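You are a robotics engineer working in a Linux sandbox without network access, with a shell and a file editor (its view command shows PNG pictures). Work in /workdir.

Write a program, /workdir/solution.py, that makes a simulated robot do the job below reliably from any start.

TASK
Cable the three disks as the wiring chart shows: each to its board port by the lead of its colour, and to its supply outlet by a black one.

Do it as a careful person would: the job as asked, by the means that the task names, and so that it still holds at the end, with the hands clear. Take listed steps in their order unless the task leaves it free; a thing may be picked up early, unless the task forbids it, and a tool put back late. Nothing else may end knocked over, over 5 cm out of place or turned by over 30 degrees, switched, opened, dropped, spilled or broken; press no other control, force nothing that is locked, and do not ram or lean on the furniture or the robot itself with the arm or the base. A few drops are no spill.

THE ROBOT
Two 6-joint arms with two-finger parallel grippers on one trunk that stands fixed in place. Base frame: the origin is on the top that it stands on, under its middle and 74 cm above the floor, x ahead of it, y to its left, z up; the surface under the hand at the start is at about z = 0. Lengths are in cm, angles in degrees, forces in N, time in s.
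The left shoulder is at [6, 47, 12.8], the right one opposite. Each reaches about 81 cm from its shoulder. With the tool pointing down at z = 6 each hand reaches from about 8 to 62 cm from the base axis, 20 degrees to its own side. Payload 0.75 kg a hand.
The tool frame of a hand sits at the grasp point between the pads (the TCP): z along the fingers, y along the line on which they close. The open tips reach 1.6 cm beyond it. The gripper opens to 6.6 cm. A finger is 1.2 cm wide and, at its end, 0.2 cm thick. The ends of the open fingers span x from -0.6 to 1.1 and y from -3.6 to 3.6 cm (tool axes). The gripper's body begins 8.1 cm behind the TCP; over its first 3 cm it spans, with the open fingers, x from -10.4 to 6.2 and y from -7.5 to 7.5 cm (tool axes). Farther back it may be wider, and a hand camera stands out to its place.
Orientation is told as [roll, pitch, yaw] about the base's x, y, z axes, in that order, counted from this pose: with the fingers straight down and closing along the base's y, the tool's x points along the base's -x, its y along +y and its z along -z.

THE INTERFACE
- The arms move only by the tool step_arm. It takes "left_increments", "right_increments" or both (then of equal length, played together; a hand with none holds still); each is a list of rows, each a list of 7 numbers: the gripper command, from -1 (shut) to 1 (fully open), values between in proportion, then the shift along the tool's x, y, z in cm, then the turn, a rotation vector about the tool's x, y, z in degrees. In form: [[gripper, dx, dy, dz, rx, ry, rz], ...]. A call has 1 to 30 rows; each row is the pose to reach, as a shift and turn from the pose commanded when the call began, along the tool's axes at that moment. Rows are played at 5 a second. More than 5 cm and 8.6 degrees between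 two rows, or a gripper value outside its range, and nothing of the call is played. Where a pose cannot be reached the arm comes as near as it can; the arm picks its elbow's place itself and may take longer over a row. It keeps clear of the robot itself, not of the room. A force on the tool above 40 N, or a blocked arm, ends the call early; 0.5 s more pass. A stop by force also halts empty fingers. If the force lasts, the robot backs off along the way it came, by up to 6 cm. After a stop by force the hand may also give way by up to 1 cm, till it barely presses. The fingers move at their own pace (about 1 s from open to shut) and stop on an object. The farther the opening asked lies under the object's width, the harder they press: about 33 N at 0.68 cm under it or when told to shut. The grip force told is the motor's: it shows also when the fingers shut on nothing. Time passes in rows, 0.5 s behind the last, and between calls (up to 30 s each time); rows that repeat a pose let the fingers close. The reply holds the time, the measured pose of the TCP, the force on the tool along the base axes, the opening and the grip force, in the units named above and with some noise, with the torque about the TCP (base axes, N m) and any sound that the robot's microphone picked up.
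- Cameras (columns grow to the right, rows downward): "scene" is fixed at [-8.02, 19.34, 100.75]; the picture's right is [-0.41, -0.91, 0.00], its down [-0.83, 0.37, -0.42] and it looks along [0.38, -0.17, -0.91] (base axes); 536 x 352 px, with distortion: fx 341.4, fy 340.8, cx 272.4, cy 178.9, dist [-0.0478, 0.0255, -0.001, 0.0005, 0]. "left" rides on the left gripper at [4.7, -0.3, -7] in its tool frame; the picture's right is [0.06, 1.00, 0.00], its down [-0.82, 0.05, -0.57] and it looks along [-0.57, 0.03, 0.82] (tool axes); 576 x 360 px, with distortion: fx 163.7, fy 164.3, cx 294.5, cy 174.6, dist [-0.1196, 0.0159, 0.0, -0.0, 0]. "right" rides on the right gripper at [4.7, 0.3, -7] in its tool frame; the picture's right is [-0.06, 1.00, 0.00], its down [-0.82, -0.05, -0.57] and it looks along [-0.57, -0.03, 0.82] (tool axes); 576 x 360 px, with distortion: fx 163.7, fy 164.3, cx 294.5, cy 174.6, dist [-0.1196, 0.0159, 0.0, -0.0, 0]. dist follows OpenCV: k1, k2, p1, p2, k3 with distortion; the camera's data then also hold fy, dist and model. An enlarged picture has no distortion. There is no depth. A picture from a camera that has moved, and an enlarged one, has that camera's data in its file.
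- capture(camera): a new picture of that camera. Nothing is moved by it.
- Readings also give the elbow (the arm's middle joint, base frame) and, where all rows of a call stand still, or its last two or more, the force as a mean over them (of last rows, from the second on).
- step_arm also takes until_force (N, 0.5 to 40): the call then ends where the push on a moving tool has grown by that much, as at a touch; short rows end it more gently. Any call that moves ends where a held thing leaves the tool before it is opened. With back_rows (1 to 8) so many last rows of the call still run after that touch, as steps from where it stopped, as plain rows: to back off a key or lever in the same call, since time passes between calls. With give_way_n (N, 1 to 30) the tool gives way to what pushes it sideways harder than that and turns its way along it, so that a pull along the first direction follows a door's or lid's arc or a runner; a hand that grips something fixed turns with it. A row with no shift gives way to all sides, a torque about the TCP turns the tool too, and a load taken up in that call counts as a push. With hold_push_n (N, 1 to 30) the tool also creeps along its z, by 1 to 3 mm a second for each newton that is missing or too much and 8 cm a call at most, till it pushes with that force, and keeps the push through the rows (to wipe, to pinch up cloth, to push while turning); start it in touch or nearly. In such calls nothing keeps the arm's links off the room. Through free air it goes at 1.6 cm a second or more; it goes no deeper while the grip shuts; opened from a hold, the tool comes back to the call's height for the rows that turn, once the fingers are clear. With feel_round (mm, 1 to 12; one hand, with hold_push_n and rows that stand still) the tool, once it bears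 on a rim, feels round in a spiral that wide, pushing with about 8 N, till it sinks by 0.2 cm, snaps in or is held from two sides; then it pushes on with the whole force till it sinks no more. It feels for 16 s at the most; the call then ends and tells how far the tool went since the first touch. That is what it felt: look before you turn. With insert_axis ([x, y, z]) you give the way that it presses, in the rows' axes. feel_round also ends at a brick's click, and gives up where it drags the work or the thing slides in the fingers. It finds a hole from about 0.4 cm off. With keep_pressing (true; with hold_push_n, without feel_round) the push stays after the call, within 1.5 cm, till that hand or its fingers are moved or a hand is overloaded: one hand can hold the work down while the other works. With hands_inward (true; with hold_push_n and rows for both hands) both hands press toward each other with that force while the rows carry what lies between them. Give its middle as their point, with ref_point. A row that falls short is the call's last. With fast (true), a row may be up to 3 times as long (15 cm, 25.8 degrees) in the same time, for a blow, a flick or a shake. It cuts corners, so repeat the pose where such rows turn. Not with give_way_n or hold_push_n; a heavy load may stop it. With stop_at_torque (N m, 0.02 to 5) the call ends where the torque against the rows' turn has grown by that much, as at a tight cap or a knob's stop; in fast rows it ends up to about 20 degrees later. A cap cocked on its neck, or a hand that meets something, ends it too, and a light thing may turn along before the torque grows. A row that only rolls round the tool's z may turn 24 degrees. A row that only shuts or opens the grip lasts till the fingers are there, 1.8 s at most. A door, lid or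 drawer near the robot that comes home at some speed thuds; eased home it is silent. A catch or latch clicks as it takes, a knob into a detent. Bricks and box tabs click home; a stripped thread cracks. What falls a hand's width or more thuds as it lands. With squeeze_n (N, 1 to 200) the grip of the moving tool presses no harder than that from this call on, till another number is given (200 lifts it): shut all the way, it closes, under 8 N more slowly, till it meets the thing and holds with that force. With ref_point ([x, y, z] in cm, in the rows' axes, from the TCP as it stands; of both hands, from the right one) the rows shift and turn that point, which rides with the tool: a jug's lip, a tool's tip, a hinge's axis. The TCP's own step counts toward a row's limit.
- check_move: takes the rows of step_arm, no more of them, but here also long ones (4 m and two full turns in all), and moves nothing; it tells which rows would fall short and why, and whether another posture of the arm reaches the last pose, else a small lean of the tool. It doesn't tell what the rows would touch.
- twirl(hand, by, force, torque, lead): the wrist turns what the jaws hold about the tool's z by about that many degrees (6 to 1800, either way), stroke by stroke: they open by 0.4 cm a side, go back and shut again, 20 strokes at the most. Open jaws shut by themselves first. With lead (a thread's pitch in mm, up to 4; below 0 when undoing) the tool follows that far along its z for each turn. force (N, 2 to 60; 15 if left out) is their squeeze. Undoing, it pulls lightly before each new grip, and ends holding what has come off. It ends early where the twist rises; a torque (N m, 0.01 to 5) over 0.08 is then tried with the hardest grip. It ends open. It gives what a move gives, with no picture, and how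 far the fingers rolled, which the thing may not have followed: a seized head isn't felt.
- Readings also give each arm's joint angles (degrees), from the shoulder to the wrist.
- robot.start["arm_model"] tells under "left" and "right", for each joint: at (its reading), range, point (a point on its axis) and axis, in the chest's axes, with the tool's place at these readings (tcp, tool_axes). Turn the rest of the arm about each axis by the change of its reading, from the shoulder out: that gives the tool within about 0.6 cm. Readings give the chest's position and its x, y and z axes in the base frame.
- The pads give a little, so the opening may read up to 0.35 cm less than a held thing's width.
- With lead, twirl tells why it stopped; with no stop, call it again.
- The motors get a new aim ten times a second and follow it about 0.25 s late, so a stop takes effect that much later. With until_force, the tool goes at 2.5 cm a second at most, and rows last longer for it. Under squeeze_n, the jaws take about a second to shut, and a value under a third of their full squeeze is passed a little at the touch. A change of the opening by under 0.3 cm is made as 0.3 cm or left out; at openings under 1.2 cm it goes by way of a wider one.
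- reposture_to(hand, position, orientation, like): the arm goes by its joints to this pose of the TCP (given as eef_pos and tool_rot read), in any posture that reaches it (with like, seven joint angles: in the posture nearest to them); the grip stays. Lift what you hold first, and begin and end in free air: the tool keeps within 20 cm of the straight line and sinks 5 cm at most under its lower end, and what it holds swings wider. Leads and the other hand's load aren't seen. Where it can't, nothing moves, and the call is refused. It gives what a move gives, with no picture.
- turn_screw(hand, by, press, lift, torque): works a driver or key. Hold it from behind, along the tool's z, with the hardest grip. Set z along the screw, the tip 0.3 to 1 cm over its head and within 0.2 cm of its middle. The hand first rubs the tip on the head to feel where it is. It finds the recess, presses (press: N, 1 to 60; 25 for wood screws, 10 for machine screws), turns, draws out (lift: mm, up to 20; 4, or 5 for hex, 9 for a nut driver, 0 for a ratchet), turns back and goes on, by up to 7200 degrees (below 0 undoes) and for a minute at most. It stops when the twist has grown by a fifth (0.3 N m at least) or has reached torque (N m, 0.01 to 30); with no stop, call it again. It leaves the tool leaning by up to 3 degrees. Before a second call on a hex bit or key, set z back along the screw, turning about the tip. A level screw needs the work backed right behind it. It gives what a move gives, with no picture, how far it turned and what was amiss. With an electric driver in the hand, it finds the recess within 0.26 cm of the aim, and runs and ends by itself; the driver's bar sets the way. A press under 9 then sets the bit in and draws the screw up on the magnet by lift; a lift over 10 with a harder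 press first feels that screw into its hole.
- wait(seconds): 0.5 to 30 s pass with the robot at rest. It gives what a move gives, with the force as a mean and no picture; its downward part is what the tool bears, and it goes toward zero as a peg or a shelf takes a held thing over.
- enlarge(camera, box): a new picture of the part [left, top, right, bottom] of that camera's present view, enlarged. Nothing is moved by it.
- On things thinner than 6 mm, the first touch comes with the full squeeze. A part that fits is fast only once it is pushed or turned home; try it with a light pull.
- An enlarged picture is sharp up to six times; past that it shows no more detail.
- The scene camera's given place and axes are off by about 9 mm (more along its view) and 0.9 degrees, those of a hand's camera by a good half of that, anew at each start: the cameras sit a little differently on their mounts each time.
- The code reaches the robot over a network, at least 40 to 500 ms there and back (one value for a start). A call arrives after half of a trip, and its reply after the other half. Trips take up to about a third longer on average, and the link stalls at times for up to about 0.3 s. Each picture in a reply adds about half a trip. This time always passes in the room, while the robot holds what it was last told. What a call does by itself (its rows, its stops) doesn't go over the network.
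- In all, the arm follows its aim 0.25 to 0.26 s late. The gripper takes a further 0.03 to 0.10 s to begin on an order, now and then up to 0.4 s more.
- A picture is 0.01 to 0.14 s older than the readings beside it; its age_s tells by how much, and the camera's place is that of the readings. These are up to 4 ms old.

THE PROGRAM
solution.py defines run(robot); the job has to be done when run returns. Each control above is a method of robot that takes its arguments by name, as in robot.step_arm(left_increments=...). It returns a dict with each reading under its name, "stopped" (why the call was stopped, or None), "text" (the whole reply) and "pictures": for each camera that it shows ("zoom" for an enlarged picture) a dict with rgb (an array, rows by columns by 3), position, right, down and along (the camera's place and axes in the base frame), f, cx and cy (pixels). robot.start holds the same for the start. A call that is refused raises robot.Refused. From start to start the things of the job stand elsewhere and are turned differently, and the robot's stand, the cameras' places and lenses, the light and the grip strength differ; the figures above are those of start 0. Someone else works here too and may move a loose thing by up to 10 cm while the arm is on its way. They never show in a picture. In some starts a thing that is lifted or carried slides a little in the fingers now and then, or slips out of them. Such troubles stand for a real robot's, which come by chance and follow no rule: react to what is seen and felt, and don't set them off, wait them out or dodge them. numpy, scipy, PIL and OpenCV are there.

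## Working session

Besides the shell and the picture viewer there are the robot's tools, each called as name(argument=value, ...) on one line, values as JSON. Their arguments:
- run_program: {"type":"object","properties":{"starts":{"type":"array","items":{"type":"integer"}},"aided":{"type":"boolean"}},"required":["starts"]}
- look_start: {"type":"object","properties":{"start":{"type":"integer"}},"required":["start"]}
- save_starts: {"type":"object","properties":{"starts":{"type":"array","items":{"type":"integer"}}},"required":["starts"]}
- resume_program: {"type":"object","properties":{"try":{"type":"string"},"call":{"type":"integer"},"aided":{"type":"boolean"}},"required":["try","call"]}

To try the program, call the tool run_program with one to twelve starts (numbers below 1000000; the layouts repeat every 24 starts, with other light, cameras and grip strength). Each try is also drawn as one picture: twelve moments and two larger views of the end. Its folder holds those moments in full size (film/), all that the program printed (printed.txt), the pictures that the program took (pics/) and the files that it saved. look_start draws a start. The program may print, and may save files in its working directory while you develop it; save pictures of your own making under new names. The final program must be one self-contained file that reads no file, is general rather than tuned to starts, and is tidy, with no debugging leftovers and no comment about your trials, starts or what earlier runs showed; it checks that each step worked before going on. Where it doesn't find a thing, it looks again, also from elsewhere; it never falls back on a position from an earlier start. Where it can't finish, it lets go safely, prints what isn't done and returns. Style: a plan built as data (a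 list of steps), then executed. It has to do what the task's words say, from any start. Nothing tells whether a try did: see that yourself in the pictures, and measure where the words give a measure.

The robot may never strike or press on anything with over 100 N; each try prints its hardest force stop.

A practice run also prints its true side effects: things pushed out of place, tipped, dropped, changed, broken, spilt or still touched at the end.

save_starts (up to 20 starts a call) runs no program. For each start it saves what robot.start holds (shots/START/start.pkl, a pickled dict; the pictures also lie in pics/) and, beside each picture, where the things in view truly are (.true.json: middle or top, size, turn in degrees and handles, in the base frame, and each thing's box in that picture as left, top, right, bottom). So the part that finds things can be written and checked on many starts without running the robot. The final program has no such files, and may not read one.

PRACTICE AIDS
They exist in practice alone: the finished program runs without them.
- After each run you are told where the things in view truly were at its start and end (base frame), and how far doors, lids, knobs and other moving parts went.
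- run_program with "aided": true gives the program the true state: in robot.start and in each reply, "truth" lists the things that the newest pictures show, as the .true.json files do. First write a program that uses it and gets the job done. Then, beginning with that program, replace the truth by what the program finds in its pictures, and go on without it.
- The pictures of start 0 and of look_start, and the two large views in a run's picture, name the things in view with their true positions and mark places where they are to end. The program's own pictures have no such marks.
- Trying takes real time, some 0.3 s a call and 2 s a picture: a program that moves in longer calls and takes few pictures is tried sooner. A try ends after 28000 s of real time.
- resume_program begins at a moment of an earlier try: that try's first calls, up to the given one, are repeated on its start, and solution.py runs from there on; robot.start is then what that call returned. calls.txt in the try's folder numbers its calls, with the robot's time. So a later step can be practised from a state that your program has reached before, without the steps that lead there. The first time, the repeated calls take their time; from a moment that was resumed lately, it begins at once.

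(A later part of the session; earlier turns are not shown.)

```bash
cd /workdir && cat src/60_body.py src/65_survey.py src/70_lead.py
```

```text
# ---------------------------------------------------------------- moving and looking

def cube(centre, half):
    return np.asarray(centre, float) + np.array(list(itertools.product((-1, 1), repeat=3))) * half


def rows_at(marks, rows):
    """Rows of numbers taken at marks that may lie between them."""
    return np.column_stack([np.interp(marks, np.arange(len(rows)), column) for column in np.transpose(rows)])


def durations(paths, speed):
    """How many rows each step of paths, a dict of rows of joint angles, takes at this many cm a row."""
    needs = []
    for arm, rows in paths.items():
        _, _, tcp, R = arm.chain.links(rows)
        needs += [np.linalg.norm(np.diff(tcp, axis=0), axis=1) / speed,
                  np.linalg.norm(np.diff(R, axis=0), axis=(1, 2)) / math.sqrt(2) / (5.8 * DEG),
                  np.abs(np.diff(rows, axis=0)).max(1) / (9 * DEG)]
    return np.max(needs, axis=0) + 1e-6


def timed(paths, speed):
    """Rows along paths, a dict of corners in joint angles, that start and end gently."""
    count = len(next(iter(paths.values())))
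    at = np.linspace(0, count - 1, max(60, 3 * count))
    total = np.r_[0, np.cumsum(durations({arm: rows_at(at, corners) for arm, corners in paths.items()}, speed))]
    t = np.linspace(0, 1, math.ceil(total[-1] * 1.4) + 1)[1:]
    marks = np.interp((t - 0.4 * np.sin(2 * math.pi * t) / (2 * math.pi)) * total[-1], total, at)
    return {arm: rows_at(marks, corners) for arm, corners in paths.items()}


class Body:
    """Both arms, with the moves and looks that the job is made of."""

    def __init__(self, robot):
        self.robot = robot
        self.left, self.right = self.arms = [Arm(side, robot.start) for side in ("left", "right")]
        self.room, self.sightings, self.plugs, self.handles, self.leads = Room(self.arms), [], [], [], {}
        self.time, self.heard = 0.0, collections.Counter()
        self.scene = None  # the scene camera's true pose, once it is known
        self.inspected = self.heard.copy()  # what had been heard when the plugs were last looked over

    def other(self, arm):
        return self.right if arm is self.left else self.left

    def seated(self):
        return [end for lead in self.leads.values() for end in lead.ends if end.state == "seated"]

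    def call(self, control, **arguments):
        """Use one of the robot's controls, and take in the readings of its reply."""
        try:
            reply = getattr(self.robot, control)(**arguments)
        except self.robot.Refused as refusal:
            raise Trouble(f"{control} was refused: {refusal}") from refusal
        self.heard.update(re.findall("snap|pop|thud", " ".join(re.findall("^heard:.*", reply["text"], re.M))))
        if "left_eef_pos" in reply:
            self.time = reply["t"]
            for arm in self.arms:
                arm.read(reply)
        return reply

    def verify(self, reply):
        """Raise Trouble if the robot has stopped or fallen short, or an arm isn't where it was told to be."""
        stopped = reply["stopped"] or " ".join(re.findall(".*out of reach.*", reply["text"]))
        astray = [arm for arm in self.arms if gap(arm.reading, arm.chain.tool(arm.told))[0] > 5.5
                  or np.abs(arm.joints - arm.told).max() > 18 * DEG]
        if stopped or astray:
            note("ASTRAY", [(arm.side[0], (arm.told / DEG).round(), ((arm.joints - arm.told) / DEG).round()) for arm in self.arms])
            for arm in self.arms:
                arm.take_command(arm.reading, arm.joints)
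                arm.in_step = False
            raise Trouble(stopped or f"the {astray[0].side} arm hasn't followed")

    def get_in_step(self, arm):
        """If need be, command an arm's present aim outright, so that later rows count from a known pose."""
        if arm.in_step and np.abs(arm.joints - arm.told).max() < 4 * DEG:
            return
        note("RESYNC", arm.side, arm.in_step, (arm.told / DEG).round(), ((arm.joints - arm.told) / DEG).round())
        tool = arm.chain.tool(arm.told)
        turn = Rotation.from_matrix(tool[:3, :3] @ pointing(0, 0)).as_euler("xyz", degrees=True)
        reply = self.call("reposture_to", hand=arm.side, position=tool[:3, 3].tolist(), orientation=turn.tolist(),
                          like=np.insert(arm.told / DEG, 2, 0).tolist())
        arm.take_command(tool, arm.told)
        arm.in_step = True
        self.verify(reply)

    def play(self, paths, hold=0, strain=None):
        """Play paths, a dict of rows of true joint angles, and hold the last row.

        strain tells how the joints are to press. Steps too long for a row are divided."""
        pressing = np.zeros(6) if strain is None else strain
        paths = {arm: np.vstack([np.r_[arm.aim, arm.strain]] + [np.r_[row, pressing] for row in [*rows] + [rows[-1]] * hold])
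                 for arm, rows in paths.items()}
        needs = durations({arm: rows[:, :6] + rows[:, 6:] for arm, rows in paths.items()}, 3.3)
        marks = np.concatenate([np.linspace(k + 1, k, math.ceil(need - 0.02) or 1, endpoint=False)[::-1] for k, need in enumerate(needs)])
        for part in np.array_split(marks, math.ceil(len(marks) / 30)):
            parts = {arm: arm.rows(*np.split(rows_at(part, rows), 2, axis=1)) for arm, rows in paths.items()}
            reply = self.call("step_arm", **{f"{arm.side}_increments": rows for arm, (rows, _) in parts.items()})
            for arm, (_, state) in parts.items():
                arm.told, arm.lead, arm.strain, arm.command = state
            self.verify(reply)

    def travel(self, *choices):
        """Take arms round whatever is in the way to the first of these goals that they can get to.

        A goal is a dict of joint angles."""
        for goals in choices:
            if all(arm.in_step and np.allclose(arm.aim, angles) for arm, angles in goals.items()):
                return goals
            corners = self.room.way(goals)
            if corners is not None:
                for arm in goals:
                    attempt(self.get_in_step, arm)
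                self.play(timed(corners, 2.5 if any(arm.opening == 0 for arm in goals) else 3.2), hold=1)
                for arm in goals:
                    attempt(self.get_in_step, arm)
                return goals
        raise Trouble("there is no free way for the arm")

    def glide(self, arm, *hands, speed=2.5):
        """Move the hand on straight lines through these poses."""
        path = arm.track(hands, slack=0.3)
        if path is None:
            raise Trouble(f"the {arm.side} arm can't reach")
        self.play(timed({arm: path}, speed), hold=1)

    def nudge(self, arm, goal, speed=1.2):
        """Move the hand by what it lacks to this pose."""
        self.glide(arm, goal @ inverse(arm.hand) @ arm.hand_at(arm.aim), speed=speed)

    def grip(self, arm, opening):
        arm.opening = float(np.clip(opening, 0, OPEN))
        row = [arm.opening / OPEN * 2 - 1] + [0.0] * 6
        self.verify(self.call("step_arm", **{f"{arm.side}_increments": [row] * 3}))

    def wait(self, seconds):
        self.call("wait", seconds=seconds)

    def overlook(self, points):
        """An enlarged picture of these points from the scene camera."""
        lens = self.robot.start["pictures"]["scene"]
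        camera = camera_pose(lens) if self.scene is None else self.scene
        return Picture(self.call("enlarge", camera="scene", box=frame(lens, camera, points))["pictures"]["zoom"], camera)

    def peer(self, arm, points=None, box=None):
        """An enlarged picture of these points from a hand's camera, with the fingers marked as covering."""
        box = box or frame(arm.lens, arm.hand @ arm.mount, points)
        data = self.call("enlarge", camera=arm.side, box=box)["pictures"]["zoom"]
        arm.reading = camera_pose(data) @ inverse(arm.given_mount)
        picture = Picture(data, arm.hand @ arm.mount)
        arm.cover_fingers(picture)
        return picture

    def look(self, arm, points):
        """As peer, for things farther off: the other arm is marked as covering, too."""
        picture, other = self.peer(arm, points), self.other(arm)
        centres, radii = spheres(other, (other.joints + other.offsets)[None])
        for local, radius in zip(apply(inverse(picture.camera), centres[0]), radii):
            if local[2] > max(radius + 1, 0.3 * np.linalg.norm(local)):
                size = (radius + 0.4) * picture.f * np.linalg.norm(local) / local[2] ** 2
                cv2.circle(picture.covered, picture.pixels(local).round().astype(int).tolist(), round(size), 1, -1)
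        return picture

    def free_posture(self, arm, hands, margin):
        """The joint angles for the first of these poses that is in reach and in free space."""
        for hand in hands:
            for angles in arm.postures(hand):
                if self.room.margins({arm: angles[None]}).min() > margin:
                    return angles
        return None


# ---------------------------------------------------------------- getting to know the place

FINGER_BOX = [186, 66, 402, 201]
REST = np.array([12, -22, 105, 0, 88, 12]) * DEG


def rest(body, *arms):
    body.travel({arm: REST + arm.offsets for arm in arms})


def outward(arm):
    """The azimuth from the middle of the table to the arm's own side."""
    return -arm.chain.sign * 90 * DEG


def watch(body, arm, target, azimuth, pitch, distance, turns=(0, -20, 20, -45, 45, -75, 75)):
    """Bring the camera to about this view of a target. Tells whether there is such a view."""
    hands = (arm.watching(target, azimuth + turn * DEG, pitch + tilt * DEG, distance * stretch)
             for stretch in (1, 1.2, 0.85, 1.45) for tilt in (0, -12, 12, -25, 25) for turn in turns)
    angles = body.free_posture(arm, hands, 1.0)
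    if angles is not None:
        body.travel({arm: angles})
    return angles is not None


def sight_tray(body, arm, picture):
    """Find the tray in a picture and use that to correct the arm's model. Tells whether it did."""
    room, share = body.room, 0.0
    if any(sighting[0] is arm for sighting in body.sightings):
        tray, share = refit_tray(picture, room.tray, 1.0, 2 * DEG)
    if share < 0.55:
        tray, share = find_tray(picture, picture.on_level(picture.size / 2, 4)[:2])
    if share < 0.55:
        return False
    body.sightings.append((arm, arm.reading, arm.joints, inverse(picture.camera) @ tray))
    room.tray = calibrate(body.arms, body.sightings, tray if room.tray is None else room.tray)
    return True


def tray_points(tray):
    return apply(tray, cube((0, 0, 6), (12, 17, 6)))


def locate_tray(body):
    """Look for the tray from above, in one place after another."""
    for arm, x, y in ((body.right, 28, -8), (body.left, 28, 4), (body.right, 28, -24), (body.left, 28, 18),
                      (body.right, 16, -14), (body.left, 16, 8), (body.right, 40, -14)):
        if watch(body, arm, (x, y, 0), 0, 0, 40):
            if sight_tray(body, arm, body.look(arm, cube((x, y, 0), (13, 34, 0)))):
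                return
            rest(body, arm)
    raise Trouble("the tray is nowhere to be seen")


def check_tray(body):
    """See with the scene camera that the tray hasn't been moved; if it has, take up its new place.

    The first sighting tells how that camera sits on its mount."""
    room, corners = body.room, tray_points(body.room.tray)
    picture = body.overlook(apply(room.tray, cube((0, 0, 4), (20, 25, 4))))
    seen, share = find_tray(picture, room.tray[:2, 3])
    if share > 0.65 and body.scene is None:
        body.scene = room.tray @ inverse(seen) @ picture.camera
    elif share > 0.65:
        move = pose((*apply(seen, (0, 0, 4))[:2], room.tray[2, 3]), rot_z(yaw_of(seen))) @ inverse(room.tray)
        note("tray", share, np.linalg.norm(apply(move, corners) - corners, axis=1).max())
        if np.linalg.norm(apply(move, corners) - corners, axis=1).max() > 1.2:
            room.tray = move @ room.tray
            for end in body.seated():
                end.place = move @ end.place
            raise Trouble("the tray has been moved")


def learn_arm(body, arm):
    """Look at the tray and at the fingers in several postures, and correct the arm's model by that."""
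    side, fingers, seen = -arm.chain.sign, [], 0
    rest(body, body.other(arm))
    for target, azimuth, pitch, distance in (
            ((-3, 0, 3), -20 * side, 12, 32), ((-2, 2 * side, 4), -55 * side, 28, 28), ((0, 1 * side, 4), 90 * side, -32, 32),
            ((1, 4 * side, 5), -8 * side, 42, 25), ((-2, 0, 4), 50 * side, -10, 30)):
        tray = body.room.tray
        if watch(body, arm, apply(tray, target), yaw_of(tray) + azimuth * DEG, pitch * DEG, distance):
            seen += sight_tray(body, arm, body.look(arm, tray_points(tray)))
            fingers.append(body.peer(arm, box=FINGER_BOX))
    if seen < 2:
        raise Trouble(f"the {arm.side} camera doesn't find the tray")
    arm.find_mount(fingers)
    body.room.tray = calibrate(body.arms, body.sightings, body.room.tray)


def study_chart(body):
    """Find the chart behind the tray and return the wiring that it shows."""
    room = body.room
    for arm, y, azimuth, pitch, distance in ((body.right, -5, 5, 48, 40), (body.left, 0, -10, 48, 40),
                                             (body.right, -12, 0, 60, 34), (body.left, 6, -20, 60, 34),
                                             (body.right, 4, 20, 36, 34), (body.left, -8, -30, 36, 34)):
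        rest(body, body.other(arm))
        card = (room.tray @ pose((21, y, 0)) if room.chart is None else room.chart) @ CARD
        if watch(body, arm, apply(card, (0, -14, 0)), yaw_of(room.tray) + azimuth * DEG, pitch * DEG, distance):
            picture = body.look(arm, apply(card, cube((0, -14, 0), (30 if room.chart is None else 21, 13, 0))))
            chart = find_chart(picture, yaw_of(room.tray))
            if chart is not None:
                room.chart, wiring = chart, read_chart(picture, chart)
                if wiring:
                    return wiring
    raise Trouble("the wiring chart can't be read")


def scan(body, arm, colour, centre, turn):
    """Look at a part of the table and note the plugs that lie there, and handles.

    A handle is a point of a cable or a plug, with its azimuth and an opening that takes it."""
    if not watch(body, arm, centre, outward(arm) + turn * DEG, -12 * DEG, 36):
        return
    picture = body.look(arm, cube(centre, (16, 13, 0)))

    def free(point):
        sight = np.linspace(point, picture.camera[:3, 3], 30)
        return point[0] > TABLE_EDGE and body.room.distances(sight, True).min() > 0

    body.handles += [(*cable, 2.6) for cable in cables_on_table(picture, colour, centre, (40, 34), free)]
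    for plug in plugs_on_table(picture, colour, centre, (40, 34), free):
        body.handles.append((middle_of(plug.place), math.atan2(plug.place[1, 2], plug.place[0, 2]), plug.kind.width + 2.4))
        same = [old for old in body.plugs if np.linalg.norm(middle_of(old.place) - middle_of(plug.place)) < 1.5]
        if plug.score > max([0.42] + [old.score for old in same]):
            body.plugs = [old for old in body.plugs if not any(old is other for other in same)] + [plug]


def scan_table(body, colour, turn):
    """Look round the tray till both plugs of a lead of this colour are found; after a trouble, on that whole side."""
    body.plugs, body.handles = [], []
    for arm in body.arms if colour != "black" else body.arms[::-1]:
        rest(body, body.other(arm))
        for x, y in ((-2, 28), (-18, 14), (22, 25)):
            scan(body, arm, colour, apply(body.room.tray, (x, -arm.chain.sign * y, 0)) * (1, 1, 0), turn)
            if len(body.plugs) > 1 and {plug.kind for plug in body.plugs} == set(kinds_of(colour)) and not body.room.doubt:
                return
        if len(body.plugs) > 1:
            return


# ---------------------------------------------------------------- leads

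CABLE = 28.0  # from the back of one plug to the back of the other
STUB = 3.0  # how far a cable runs on straight from a plug or from the fingers
SPAN = CABLE - 2 * STUB - 1  # the most that may lie between those straight parts
SLANT = 50 * DEG  # between the fingers and a plug that they hold


def seat(x, y, top):
    """The pose in the tray's frame of a plug that is home in the socket with its mouth here."""
    return pose((x, y, top - NOSE), pointing(0, 0))


def curve(a, from_a, b, from_b):
    """Points along a cable that leaves a and b in these directions, for rows of each."""
    t = np.linspace(0, 1, 15)[:, None, None]
    straight = (1 - t) ** 2 * (1 + 2 * t) * a + t ** 2 * (3 - 2 * t) * b
    bulge, size = 3 * t * (1 - t) * ((1 - t) * from_a + t * from_b), np.array([14.0])
    for _ in range(4):
        length = np.linalg.norm(np.diff(straight + size[:, None] * bulge, axis=0), axis=2).sum(0)
        size = np.clip(size + 0.9 * (CABLE - length), 0, 20)
    return (straight + size[:, None] * bulge).transpose(1, 0, 2)


def passing(arm, angles, cable):
    """The gap between an arm and a cable, for rows of joint angles and of points along the cable."""
    centres, radii = spheres(arm, angles)
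    return (np.linalg.norm(centres[:, None] - cable[:, :, None], axis=3) - radii).min((1, 2))


class End:
    """One end of a lead.

    Its state is lying, hanging, seated, held (so that it can be put in), pinched (from its nose's side),
    lifted (held in any other way) or loose (free while the other end is seated). place is the
    plug's pose: in the hand of the arm that has it, if there is one. best_slant is the slant of the
    fingers with which an arm gets the plug to its socket."""

    def __init__(self, name, colour, kind, socket):
        self.name, self.colour, self.kind, self.socket = name, colour, kind, socket
        self.best_slant = SLANT
        self.become("lying")

    def become(self, state, arm=None, place=None):
        self.state, self.arm, self.place = state, arm, place
        if arm is not None:
            arm.load = apply(place, (0, 0, -1))

    @property
    def plug(self):
        return self.place if self.arm is None else self.arm.hand @ self.place

    @property
    def slant(self):
        """The angle from the fingers' direction to the nose's, toward the camera's side."""
        return math.atan2(self.place[0, 2], self.place[2, 2])

    def anchor(self, paths, stub=STUB):
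        """The point from which the cable runs free, at each row of paths."""
        point = apply(self.place, (0, 0, -LENGTH - stub))
        if self.arm is None:
            return point[None]
        _, _, tcp, R = self.arm.chain.links(np.atleast_2d(paths.get(self.arm, self.arm.aim)))
        return tcp + R @ apply(self.arm.bend, point)

    def unwound(self, paths, target, cone=52):
        """How far the cable, led to target, is from winding round the fingers at each row of paths,
        and from the cone of so many degrees that the hand takes up behind them."""
        _, _, tcp, R = self.arm.chain.links(np.atleast_2d(paths.get(self.arm, self.arm.aim)))
        away = ((target - tcp)[:, None] @ R)[:, 0] * (np.sign(self.slant), 1, 1)
        away /= np.linalg.norm(away, axis=1, keepdims=True) + 1e-6
        winding = rot_y(np.linspace(abs(self.slant) + 12 * DEG, 162 * DEG, 6))[:, :, 2]
        return np.minimum(np.arccos((away @ winding.T).max(1)) / DEG - 32, np.arccos(-away[:, 2]) / DEG - cone) / 5


class Lead:
    """A lead, with its end for the disk first."""

    def __init__(self, room, *ends):
        self.room, self.ends, self.colour = room, ends, ends[0].colour
        self.name = f"the {self.colour} lead from {ends[0].name} to {ends[1].name}"
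        self.failures = collections.Counter()

    def other(self, end):
        return self.ends[end is self.ends[0]]

    @property
    def fitted(self):
        return all(end.state == "seated" for end in self.ends)

    @property
    def lying(self):
        return all(end.state == "lying" for end in self.ends)

    def settle(self):
        """Give each end that is neither held nor seated the state that follows from the other end's."""
        for end in self.ends:
            other = self.other(end)
            if not (end.arm or end.state == "seated"):
                end.become("hanging" if other.arm else "loose" if other.state == "seated" else "lying")

    def cable(self, paths):
        """Points along the cable at each row of paths, while both ends are held or seated."""
        (a, b), (a1, b1) = ([end.anchor(paths, stub) for end in self.ends] for stub in (0, 1))
        return curve(a, a1 - a, b, b1 - b)

    def chord(self, angles):
        """From where the cable runs free at the disk's end to where it does at the other."""
        return self.ends[1].anchor(angles)[0] - self.ends[0].anchor(angles)[0]

    def stage(self, goals, part):
        """Joint angles of both arms, this part of the way to goals, at which the cable has swung round
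        by that part and is still stretched out."""
        def split(angles):
            return dict(zip(goals, angles.reshape(2, 6)))

        chords, shares = np.array([self.chord({}), self.chord(goals)]), np.array([1 - part, part])
        lengths = np.linalg.norm(chords, axis=1)
        chord = unit(shares / lengths @ chords) * (shares @ lengths)
        plain = np.concatenate([shares @ [arm.aim, goal] for arm, goal in goals.items()])
        plain[4::6] = np.copysign(np.maximum(np.abs(plain[4::6]), 2 * STRAIGHT_WRIST), plain[4::6])
        weights = np.tile([6, 6, 6, 60, 60, 60], 2)
        return split(least_squares(lambda angles: np.r_[self.chord(split(angles)) - chord, weights * (angles - plain)], plain).x)

    def arch(self):
        """Boxes in the tray's frame in which the cable stands when both ends are seated."""
        points = apply(inverse(self.room.tray), self.cable({})[0, 3:-3:2])
        return [(x - 2.2, x + 2.2, y - 2.2, y + 2.2, 0, max(z + 2, 20)) for x, y, z in points]

    def slack(self, paths):
        """Margins, each for all rows of paths, against the lead's being taut, caught or wound round a hand."""
        margins = [np.full(len(next(iter(paths.values()))), 9.0)]
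        fixed = [end for end in self.ends if end.arm or end.state == "seated"]
        if len(fixed) == 2:
            a, b, cable = *(end.anchor(paths) for end in fixed), self.cable(paths)
            if any(end.arm in paths for end in fixed):
                span = np.linalg.norm(b - a, axis=1)
                margins += [SPAN - span, span - 7] + [end.unwound(paths, target, 60) for end, target in zip(fixed, (b, a)) if end.arm]
        elif fixed and fixed[0].arm:
            a = fixed[0].anchor(paths)
            b = a - UP * (CABLE + LENGTH - STUB)
            cable = np.linspace(a, b, 12, axis=1)
            if fixed[0].arm in paths:
                margins += [self.room.distances(np.maximum(b, (-99, -99, 5)), True) - 4, b[:, 2] - 3,
                            fixed[0].unwound(paths, b)]
        else:
            return np.array(margins)
        margins += [passing(arm, paths[arm], cable) - 3 for arm in set(paths) - {end.arm for end in fixed}]
        return np.array(np.broadcast_arrays(*margins))


def leads_for(room, wiring):
    """The leads, by disk and kind, for wiring, which tells each disk's colour, board port and supply outlet."""
    leads = {}
    for disk, (colour, port, outlet) in wiring.items():
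        y = DISK_Y[disk - 1]
        leads[disk, "data"] = Lead(room, End(f"the data socket of disk {disk}", colour, DATA, seat(DISK_X, y + 1.8, 11.99)),
                                   End(f"board port {port}", colour, DATA, seat(0, PORT_Y[port - 1], 2.65)))
        leads[disk, "power"] = Lead(room, End(f"the power socket of disk {disk}", "black", WIDE, seat(DISK_X, y - 1.4, 11.99)),
                                    End(f"supply outlet {outlet}", "black", THICK, seat(-2.05, OUTLET_Y[outlet - 1], 7.96)))
    return leads
```

```bash
cd /workdir && cat src/75_taking.py
```

```text
# ---------------------------------------------------------------- taking hold of a lead

HELD_SPREAD = (0.3, 0.2, 0.3, 3 * DEG, 4 * DEG, 2 * DEG)
CLOSE_SPREAD = (0.5, 0.5, 0.5, 5 * DEG, 3 * DEG, 4 * DEG)
HANDED_SPREAD = (0.25, 0.25, 0.25, 2 * DEG, 3 * DEG, 2 * DEG)
HALF_TURN = pose(rotation=rot_z(math.pi))
# Shifts of a lifted plug along the tray's depth, away from the tray's middle, and upward.
SWINGS = ((12, 0, 0), (-12, 0, 0), (12, 0, 0), (-12, 0, 0), (0, 0, 1), (0, 17, 2), (11, 17, 2), (-11, 17, 2), (0, 15, 2), (0, 12, 7))
PADS = np.array([0, 0, -2.1])  # where the pads bear on a plug that they hold


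def gripping(slant=SLANT, depth=0.25, turned=False, back=1.95):
    """The hand's pose in the frame of a plug, with the pads on its narrow sides."""
    R = rot_y(-slant) @ rot_z(math.pi * turned)
    return pose(np.array([-depth, 0, -back]) - R[:, 2] * TIP, R)


GRIP = gripping()


def squared(place):
    """The pose in the hand of a plug at this place, once the pads have centred it."""
    return pose(apply(place, PADS) * (1, 0, 1), axes(place[:3, 2] * (1, 0, 1), (0, place[1, 1], 0))) @ pose(-PADS)


def upright(middle, azimuth):
    """The pose of a plug with its nose down, for a hand that points toward the azimuth."""
    return pose(middle, pointing(azimuth, 0)) @ inverse(MIDDLE)


def backed(hand, distance):
    return hand @ pose((0, 0, -distance))


def raised(T, height):
    return shifted(T, UP * height)


def around(place, half):
    return apply(place @ MIDDLE, cube((0, 0, 0), half))


def reach(arm, hand):
    """The joint angles for a pose of the hand that is close by."""
    path = arm.track([hand], slack=0)
    if path is None:
        raise Trouble(f"the {arm.side} arm can't reach")
    return path[-1]


def straight_to(arm, hand, start):
    """Joint angles along a straight line from the pose start to the pose hand, or None."""
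    paths = (arm.track([start], angles) for angles in arm.postures(hand))
    return next((path[::-1] for path in paths if path is not None), None)


def approach(arm, hand):
    """Joint angles along which the fingers come straight on to a pose, from as far back as they can; or None."""
    paths = (straight_to(arm, hand, backed(hand, distance)) for distance in (7, 4.5))
    return next((path for path in paths if path is not None), None)


def ease(angles):
    """0 for postures well away from a straight elbow and a straight wrist, below 0 near them."""
    angles = np.atleast_2d(angles) / DEG
    return min(angles[:, 2].min() - 45, 0) / 8 + min(np.abs(angles[:, 4]).min() - 20, 0) / 10


def check_grip(arm, kind, state):
    """Feel that the fingers have shut on a plug's narrow sides."""
    if not (kind.nose_width if state == "pinched" else kind.width) - 0.33 < arm.width < kind.width + 0.1:
        raise Trouble(f"the {arm.side} hand has no good hold of the plug")


def check_hold(body, end):
    """See that the plug is in the fingers, and where. It may have slid or swivelled between the pads."""
    arm = end.arm
    check_grip(arm, end.kind, end.state)
    picture = body.peer(arm, around(end.plug, (0.6, 2.2, 2.3)))
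    place, share = refit_plug(picture, end.colour, end.kind, end.plug, HELD_SPREAD, 0.9)
    pivot = arm.hand @ pose((0, 0, TIP - 0.3))
    for angle in (25, -25, 50, -50, 75, -75) * (share < 0.7):
        guess = pivot @ pose(rotation=rot_y(angle * DEG)) @ inverse(pivot) @ end.plug
        swivelled, better = refit_plug(picture, end.colour, end.kind, guess, HELD_SPREAD, 0.5)
        if better - 0.15 > share:
            place, share = swivelled, better - 0.15
    note("hold", arm.width, share, difference(end.plug, place) / U6, apply(inverse(place) @ arm.hand, (0, 0, TIP)))
    if share < 0.4:
        raise Trouble(f"the plug isn't where the {arm.side} hand should have it")
    end.become(end.state, arm, inverse(arm.hand) @ place)


def at_rest(body, arm, end, place, error, spread=CLOSE_SPREAD):
    """The pose of a plug within error of place, once two sightings agree; else the mean of several."""
    seen = [place]
    for _ in range(6):
        picture = body.look(arm, around(seen[-1], (0.6, 1.8 + error, 1.8 + error)))
        place, share = refit_plug(picture, end.colour, end.kind, seen[-1], spread, error)
        note("close in", share, difference(seen[-1], place) / U6)
        if share < 0.4:
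            raise Trouble("the plug isn't where it was")
        if np.linalg.norm(middle_of(place) - middle_of(seen[-1])) < 0.25:
            return place
        seen.append(place)
        error = max(error, 1.2)
        body.wait(0.7)
    return shifted(place, np.mean([middle_of(T) for T in seen[1:]], 0) - middle_of(place))


def on_table(body, arm, end, place, error):
    """The pose of a plug that lies within error of place, no lower than the table allows."""
    place = at_rest(body, arm, end, place, error, LYING_SPREAD)
    lowest = end.kind.thickness / 2 - 0.1 + 0.05 * (body.room.doubt % 4)
    return raised(place, max(lowest - middle_of(place)[2], 0))


def in_other_hand(body, arm, end, place, error):
    """The pose of a plug that the other hand holds out; where it doesn't show clearly, as that hand has seen it."""
    picture = body.peer(arm, around(place, (0.6, 1.8 + error, 1.8 + error)))
    seen, share = refit_plug(picture, end.colour, end.kind, place, HANDED_SPREAD, 0.6)
    note("close in", share, difference(place, seen) / U6)
    return seen if share > 0.5 and np.linalg.norm(middle_of(seen) - middle_of(end.plug)) < 0.9 else place


def close_in(body, arm, end, place, grip, locate):
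    """Bring the open fingers to a plug, which locate finds again on the way, and shut them. Returns its pose."""
    path = approach(arm, place @ grip)
    if path is None:
        raise Trouble(f"the {arm.side} arm can't reach the plug")
    body.travel({arm: path[0]})
    for distance, error in ((2.0, 1.5), (0.5, 0.9)):
        place = locate(body, arm, end, place, error)
        body.nudge(arm, backed(place @ grip, distance))
    body.nudge(arm, place @ grip, speed=0.4)
    note("at grasp", difference(place @ grip, arm.hand) / U6, arm.force)
    body.grip(arm, 0)
    return place


def withdraw(body, arm, opening, back=6, up=3):
    """Open the fingers and draw the hand back and then up, as far as that goes."""
    def free(way):
        path = arm.track(way, slack=0.3)
        if path is None:
            return False
        clear = body.room.clearance({arm: path})
        return clear.min() > min(clear[0] - 0.2, 0.5)

    body.grip(arm, opening)
    arm.load, hand = np.zeros(3), arm.hand_at(arm.aim)
    ways = [[backed(hand, far * back), raised(backed(hand, far * back), high * up)]
            for far in (1, 0.7, 0.4, 0.2) for high in (1, 0.6, 0.3, 0)]
    body.glide(arm, *next(filter(free, ways), ways[-1]), speed=2.0)


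def carry(body, arm, choices):
    """Move a hand on straight lines through the first of these lists of poses that is in reach and free."""
    for hands in choices:
        path = arm.track(hands, slack=0.5)
        if path is not None and len(path) > 3:
            clear = body.room.clearance({arm: path}, True)[3:]
            if (clear > min(clear[0] - 0.3, 1.5)).all():
                body.glide(arm, *hands)
                return True
    return False


def draw_clear(body, arm):
    """Raise a hand as high as it goes, and toward the robot, so that its lead comes out from among the wiring."""
    hand, back = arm.hand_at(arm.aim), -body.room.tray[:3, 0]
    carry(body, arm, ([raised(hand, np.clip(22 - hand[2, 3], 0, 8)), shifted(hand, UP * (height - hand[2, 3]) + back * shift)]
                      for height, shift in itertools.product(range(56, 23, -4), (6, 12, 18)) if height > hand[2, 3]))


def lift(body, end):
    """Raise a plug till the other end just leaves the table, and swing it there, so that a lead
    that lies across this one slides off. Then raise it some more."""
    arm, tray = end.arm, body.room.tray
    plug = arm.hand_at(arm.aim) @ end.place
    inward = unit((arm.chain.shoulder - plug[:3, 3]) * (1, 1, 0))
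    rises = ([raised(plug, 4), pose(plug[:3, 3] + part * (inward * shift + UP * (CABLE + 1.6 + 4.5 * math.sin(tilt * DEG))),
                                   plug[:3, :3] @ rot_y(part * tilt * DEG))]
             for part, shift, tilt in itertools.product((1, 0.75, 0.5, 0.3, 0.16), (0, 8, -8, 16), (50, 25, 0)))
    if not carry(body, arm, ([T @ inverse(end.place) for T in rise] for rise in rises)):
        raise Trouble(f"the {arm.side} arm can't lift the lead")
    top, side = arm.hand_at(arm.aim), np.sign(apply(inverse(tray), plug[:3, 3])[1])
    for x, y, z in SWINGS:
        carry(body, arm, ([shifted(top, tray[:3, :3] @ (part * x, part * side * y, z))] for part in (1, 0.7, 0.4, 0)))


def pick(body, lead, end, arm, plug, grip, state):
    """Pick a plug off the table, and lift it till the other one hangs."""
    rest(body, body.other(arm))
    arm.opening = end.kind.width + 1.4
    place = close_in(body, arm, end, plug.place, grip, on_table)
    end.become(state, arm, squared(inverse(arm.hand) @ place))
    lead.other(end).become("hanging")
    check_hold(body, end)
    lift(body, end)


def drag(body, lead, end, arm, hand, shift, opening):
    """Draw a lead to where there is more room."""
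    rest(body, body.other(arm))
    arm.opening = opening
    close_in(body, arm, end, hand, np.eye(4), lambda *_: hand)
    body.glide(arm, raised(hand, 3), raised(shifted(hand, shift), 3), raised(shifted(hand, shift), 1), speed=1.5)
    withdraw(body, arm, opening)


def dangling(body, end):
    """Joint angles, best first, in which a hand points down over the table, high enough for its lead to hang."""
    room, arm, found = body.room, end.arm, []
    for x, y, turn in itertools.product((-17, -21, -25), (6, 12, 18, 24), (0, -30, 30)):
        point = np.array([apply(room.tray, (x, 0, 0))[0], -arm.chain.sign * y, CABLE + 8])
        for angles in arm.postures(pose(point, pointing(turn * DEG - outward(arm), 8 * DEG)))[:1]:
            margin = min(room.distances(point * (1, 1, 0.2), True) - 6, point[0] - TABLE_EDGE - 10, 2)
            found.append((margin + ease(angles) - np.abs(angles - arm.aim).sum() / 2, angles))
    return room.best_first(found)[:5]


def holding_up(end, point, azimuth):
    """Joint angles in which a hand holds its plug nose up, so that the other one hangs at a point and faces the azimuth."""
    for tilt in np.array([30, 5, -20, 50, -45]) * DEG:
        top = pose(point + UP * (CABLE + 1.1 + 4.5 * math.cos(tilt)) - heading(azimuth) * 8.8 * math.sin(tilt),
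                   pointing(azimuth, tilt - math.pi))
        for way in (top, top @ HALF_TURN):
            for angles in end.arm.postures(way @ inverse(end.place)):
                if end.unwound({end.arm: angles[None]}, point)[0] > 0:
                    return angles
    return None


def meeting_places(body, end):
    """Joint angles, best first, in which a hand lets the other end of its lead hang before the other
    hand, each with the pose that this plug should then have."""
    room, holder, taker, found = body.room, end.arm, body.other(end.arm), []
    for x, y, z, turn in itertools.product((-17, -21, -25), (0, 6, 12, 18, -8), (11, 17), (0, -20, 20, -40, 40)):
        point = np.array([apply(room.tray, (x, 0, 0))[0], holder.chain.sign * y, z])
        azimuth = outward(holder) + turn * DEG
        holds = holding_up(end, point, azimuth)
        takes = [taker.postures(upright(point, azimuth + k * DEG) @ GRIP) for k in (-25, 0, 25)]
        if holds is not None and all(takes):
            takes = np.array([postures[0] for postures in takes])
            margin = min(room.clearance({taker: takes}, True).min(), room.distances(point) - 4,
                         room.clearance({holder: holds})[0] - 1.5, room.apart({holder: holds, taker: takes}).min() - 3)
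            backdrop = room.backdrop(point + UP - heading(azimuth) * 0.6, point) if end.colour == "black" else 9
            merit = ease(takes) + ease(holds) + min(margin, 4) + min(backdrop, 9) / 3
            found.append((merit - abs(turn) / 40 - abs(y - 6) / 30 - z / 15, (holds, upright(point, azimuth))))
    return room.best_first(found)


def dangle(body, lead, end, choices):
    """Take the hand with this end to one of choices, pairs of its joint angles and of the pose that the other end gets."""
    reached = body.travel(*({end.arm: angles} for angles, _ in choices[:5]))[end.arm]
    lead.other(end).become("hanging", None, next(place for angles, place in choices if angles is reached))
    note("meeting", middle_of(lead.other(end).place), yaw_of(lead.other(end).place) / DEG, reached / DEG)
    body.wait(2)


def hold_high(body, end):
    """Hold a lead so high that it comes off any cable that it may have come to rest on."""
    arm, x = end.arm, apply(body.room.tray, (-17, 0, 0))[0]
    postures = (holding_up(end, np.array([x, -arm.chain.sign * y, z]), outward(arm) + turn * DEG)
                for z, y, turn in itertools.product((27, 23), (8, 16), (0, -40, 40)))
    body.travel(*[{arm: angles} for angles in postures if angles is not None][:3])


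def hang(body, lead, end):
    """Hold one end up so that the other hangs still before the other hand."""
    rest(body, body.other(end.arm))
    if end.plug[2, 2] < -0.5:
        body.travel(*({end.arm: angles} for angles in dangling(body, end)))
    if lead.failures[take]:
        attempt(hold_high, body, end)
    dangle(body, lead, end, meeting_places(body, end))


def find_hanging(body, end, arm):
    """Find a plug that hangs, from views with plain table behind it."""
    room, middle, azimuth = body.room, middle_of(end.place), yaw_of(end.place) + math.pi
    views, pictures, best = [], [], (0.0, None)
    for turn, pitch in itertools.product(range(-80, 81, 20), (0, 12, 25, 38, 50)):
        hand = arm.watching(middle, azimuth + turn * DEG, pitch * DEG, 23)
        angles, eye = body.free_posture(arm, [hand], 0.0), (hand @ arm.mount)[:3, 3]
        if angles is not None:
            backdrop = room.backdrop(eye, middle) if end.colour == "black" else 9
            views.append((min(backdrop, 9) - abs(turn) / 20 - abs(pitch - 36) / 15, (angles, unit(eye - middle))))
    for angles, direction in room.best_first(views):
        if len(pictures) == 6 or best[0] > 0.4:
            break
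        if all(direction @ unit(picture.camera[:3, 3] - middle) < math.cos(24 * DEG) for picture in pictures):
            half = 5 if len(pictures) < 3 else 8
            body.travel({arm: angles})
            pictures.append(body.look(arm, cube(middle, half)))
            space = grid(middle, [1.6 * half] * 3, half / 15)
            space = space[(space[:, 2] > 3) & (apply(inverse(room.tray), space)[:, 0] < -5)]
            for earlier in pictures[-3:-1]:
                found = hanging_plug([earlier, pictures[-1]], end.colour, end.kind, end.place, space)
                note("hanging", found[0], middle_of(found[1]) - middle, found[1][:3, 2], wrap(yaw_of(found[1]) - azimuth, math.pi) / DEG)
                best = max(best, found, key=lambda fit: fit[0])
            pictures[-1].e.update(hung=best[1], guess=end.place, colour=end.colour, hkind=end.kind.name)
    if best[0] < 0.27:
        raise Trouble("the hanging plug is nowhere to be seen")
    return max(best[1], best[1] @ HALF_TURN, key=lambda place: access(body, arm, place) + place[:3, 0] @ end.place[:3, 0])


def access(body, arm, place):
    """How well a hand gets at a plug that hangs: above 0 where it does."""
    path = approach(arm, place @ GRIP)
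    return -9 if path is None else min(body.room.clearance({arm: path}).min() - 1.5, ease(path) + 1.6)


def find_in_reach(body, lead, end, arm):
    """Hang a plug before a hand and find it; if it faces an awkward way, turn it."""
    upper = lead.other(end)
    hang(body, lead, upper)
    for _ in range(3):
        place, found = find_hanging(body, end, arm), []
        if access(body, arm, place) > 0:
            return place
        rest(body, arm)
        for turn, point in itertools.product(range(-75, 76, 15), grid(middle_of(end.place) + UP, (0, 5, 3), 5)):
            about = pose(point, rot_z(turn * DEG)) @ pose(-middle_of(place))
            for angles in upper.arm.postures(about @ upper.arm.hand_at(upper.arm.aim))[:1]:
                merit = 3 * access(body, arm, about @ place) + ease(angles) - np.abs(angles - upper.arm.aim).sum() / 3
                found.append((merit, (angles, about @ place)))
        dangle(body, lead, upper, body.room.best_first(found))
    raise Trouble(f"the {arm.side} arm can't get at the hanging plug")


def turn_over(body, lead, end, arm):
    """Turn a plug from nose up to nose down, pointing at the other hand so that no cable winds round the fingers."""
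    target, found = lead.other(end).anchor({})[0], []
    for pitch, turn, distance in itertools.product((50, 65, 35), (0, -20, 20, -40, 40), (12, 10)):
        hand = backed(pose(target, pointing(turn * DEG - outward(arm), pitch * DEG)), distance)
        for before in arm.postures(hand @ HALF_TURN)[:1]:
            for after in arm.postures(hand, before):
                margin = body.room.margins({arm: np.linspace(before, after, 9)}).min()
                found.append((min(margin, 1) - abs(turn) / 60 - np.abs(after).sum() / 9, (before, after)))
    if not found:
        raise Trouble(f"the {arm.side} arm can't turn its plug over")
    for angles in body.room.best_first(found)[0]:
        body.travel({arm: angles})


def take(body, lead, end, arm):
    """Take a plug that hangs from the other hand by the whole lead."""
    place = find_in_reach(body, lead, end, arm)
    arm.opening = end.kind.width + 2.6
    place = close_in(body, arm, end, place, GRIP, at_rest)
    end.become("held", arm, squared(inverse(arm.hand) @ place))
    check_hold(body, end)


def handing_postures(body, lead, end, arm, grip):
    """Joint angles, best first, in which a hand offers its plug to the other one.

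    The hand at the cable's side is above the plug, so that the cable doesn't get to lie on it."""
    room, giver, other, found = body.room, end.arm, lead.other(end), []
    roll = HALF_TURN if end.place[2, 0] + grip[0, 2] > 0 else np.eye(4)
    if other.state == "seated":
        places = itertools.product((-2, -6, -10), other.socket[1, 3] + np.arange(-12, 13, 6), (17, 22, 27))
    else:
        places = itertools.product((-17, -22), np.arange(-12, 13, 6) - room.tray[1, 3], (34, 39))
    for place, turn, tilt in itertools.product(places, range(-75, 76, 25), (-15, 10, 35, 60, 85)):
        azimuth = turn * DEG + outward(giver if end.state == "pinched" else arm)
        plug = pose(apply(room.tray, place), lying(azimuth) @ rot_y(tilt * DEG)) @ roll
        gives, takes = giver.postures(plug @ inverse(end.place)), arm.postures(plug @ grip)
        if gives and takes and all(each.track([backed(each.hand_at(angles), 6)], angles) is not None
                                   for each, angles in ((giver, gives[0]), (arm, takes[0]))):
            goals = {giver: gives[0], arm: takes[0]}
            margin = min(room.clearance(goals)[0] - 2.5, room.clearance(goals, True)[0], lead.slack({giver: gives[0][None]}).min())
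            backdrop = room.backdrop((plug @ grip @ arm.mount)[:3, 3], middle_of(plug))
            merit = ease(gives[0]) + ease(takes[0]) + 2 * min(margin, 2) + min(backdrop, 6) / 3
            found.append((merit - np.abs(gives[0] - giver.aim).sum() / 6, gives[0]))
    return room.best_first(found)


def second_grip(end, state):
    """The grip with which a hand takes a plug next to the fingers that have it."""
    backs = -apply(inverse(end.place), [(-0.55, 0, TIP), (0.55, 0, TIP)])[:, 2]
    if state == "pinched":
        return gripping(165 * DEG, 0.0, True, np.clip(backs.min() - 0.38, 0.5, 1.5))
    return gripping(end.best_slant, back=np.clip(backs.max() + 0.7, 1.95, 2.5))


def hand_over(body, lead, end, arm, state):
    """Take a plug out of the other hand's fingers, which then let go."""
    giver = end.arm
    rest(body, arm)
    attempt(check_hold, body, end)
    if (end.place @ second_grip(end, state))[2, 2] > math.cos(102 * DEG):
        end.place = end.place @ HALF_TURN
    body.travel(*({giver: angles} for angles in handing_postures(body, lead, end, arm, second_grip(end, state))[:5]))
    check_hold(body, end)
    note("handing", middle_of(end.plug), end.plug[:3, 2], giver.aim / DEG)
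    if (end.place @ second_grip(end, state))[2, 2] > 0:
        raise Trouble("the plug has swivelled in the fingers")
    arm.opening = end.kind.width + 1.6
    place = close_in(body, arm, end, end.plug, second_grip(end, state), in_other_hand)
    note("against giver", difference(end.plug, place) / U6, arm.width)
    if 0.12 < arm.width - end.kind.width < 0.5:  # shut on the other hand's fingertips
        body.grip(arm, end.kind.width + 1.6)
        body.nudge(arm, shifted(arm.hand, place[:3, 2] * (0.35 if state == "pinched" else -0.35)), speed=0.4)
        body.grip(arm, 0)
        note("again", difference(place @ second_grip(end, state), arm.hand) / U6, arm.width)
    check_grip(arm, end.kind, state)
    end.become(state, arm, squared(inverse(arm.hand) @ place))
    withdraw(body, giver, end.kind.width + 1.6, 8)
    rest(body, giver)
    check_hold(body, end)


def let_go(body, lead, end, arm):
    """Let go of one end, so that it hangs from the other hand or from the other end's socket."""
    keeper, room, found = lead.other(end), body.room, []
    if keeper.arm:
        for (angles, place), height in itertools.product(meeting_places(body, keeper)[:12], (6, 10, 14)):
            for posture in arm.postures(raised(place, height) @ GRIP)[:1]:
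                margin = room.margins({keeper.arm: angles[None], arm: posture[None]}).min()
                found.append((min(margin, 1) - height / 10 + ease(posture) + ease(angles), {keeper.arm: angles, arm: posture}))
        body.travel(*room.best_first(found)[:4])
    end.become("hanging" if keeper.arm else "loose")
    withdraw(body, arm, OPEN if keeper.arm else end.kind.width + 1.5)
    rest(body, arm)
```

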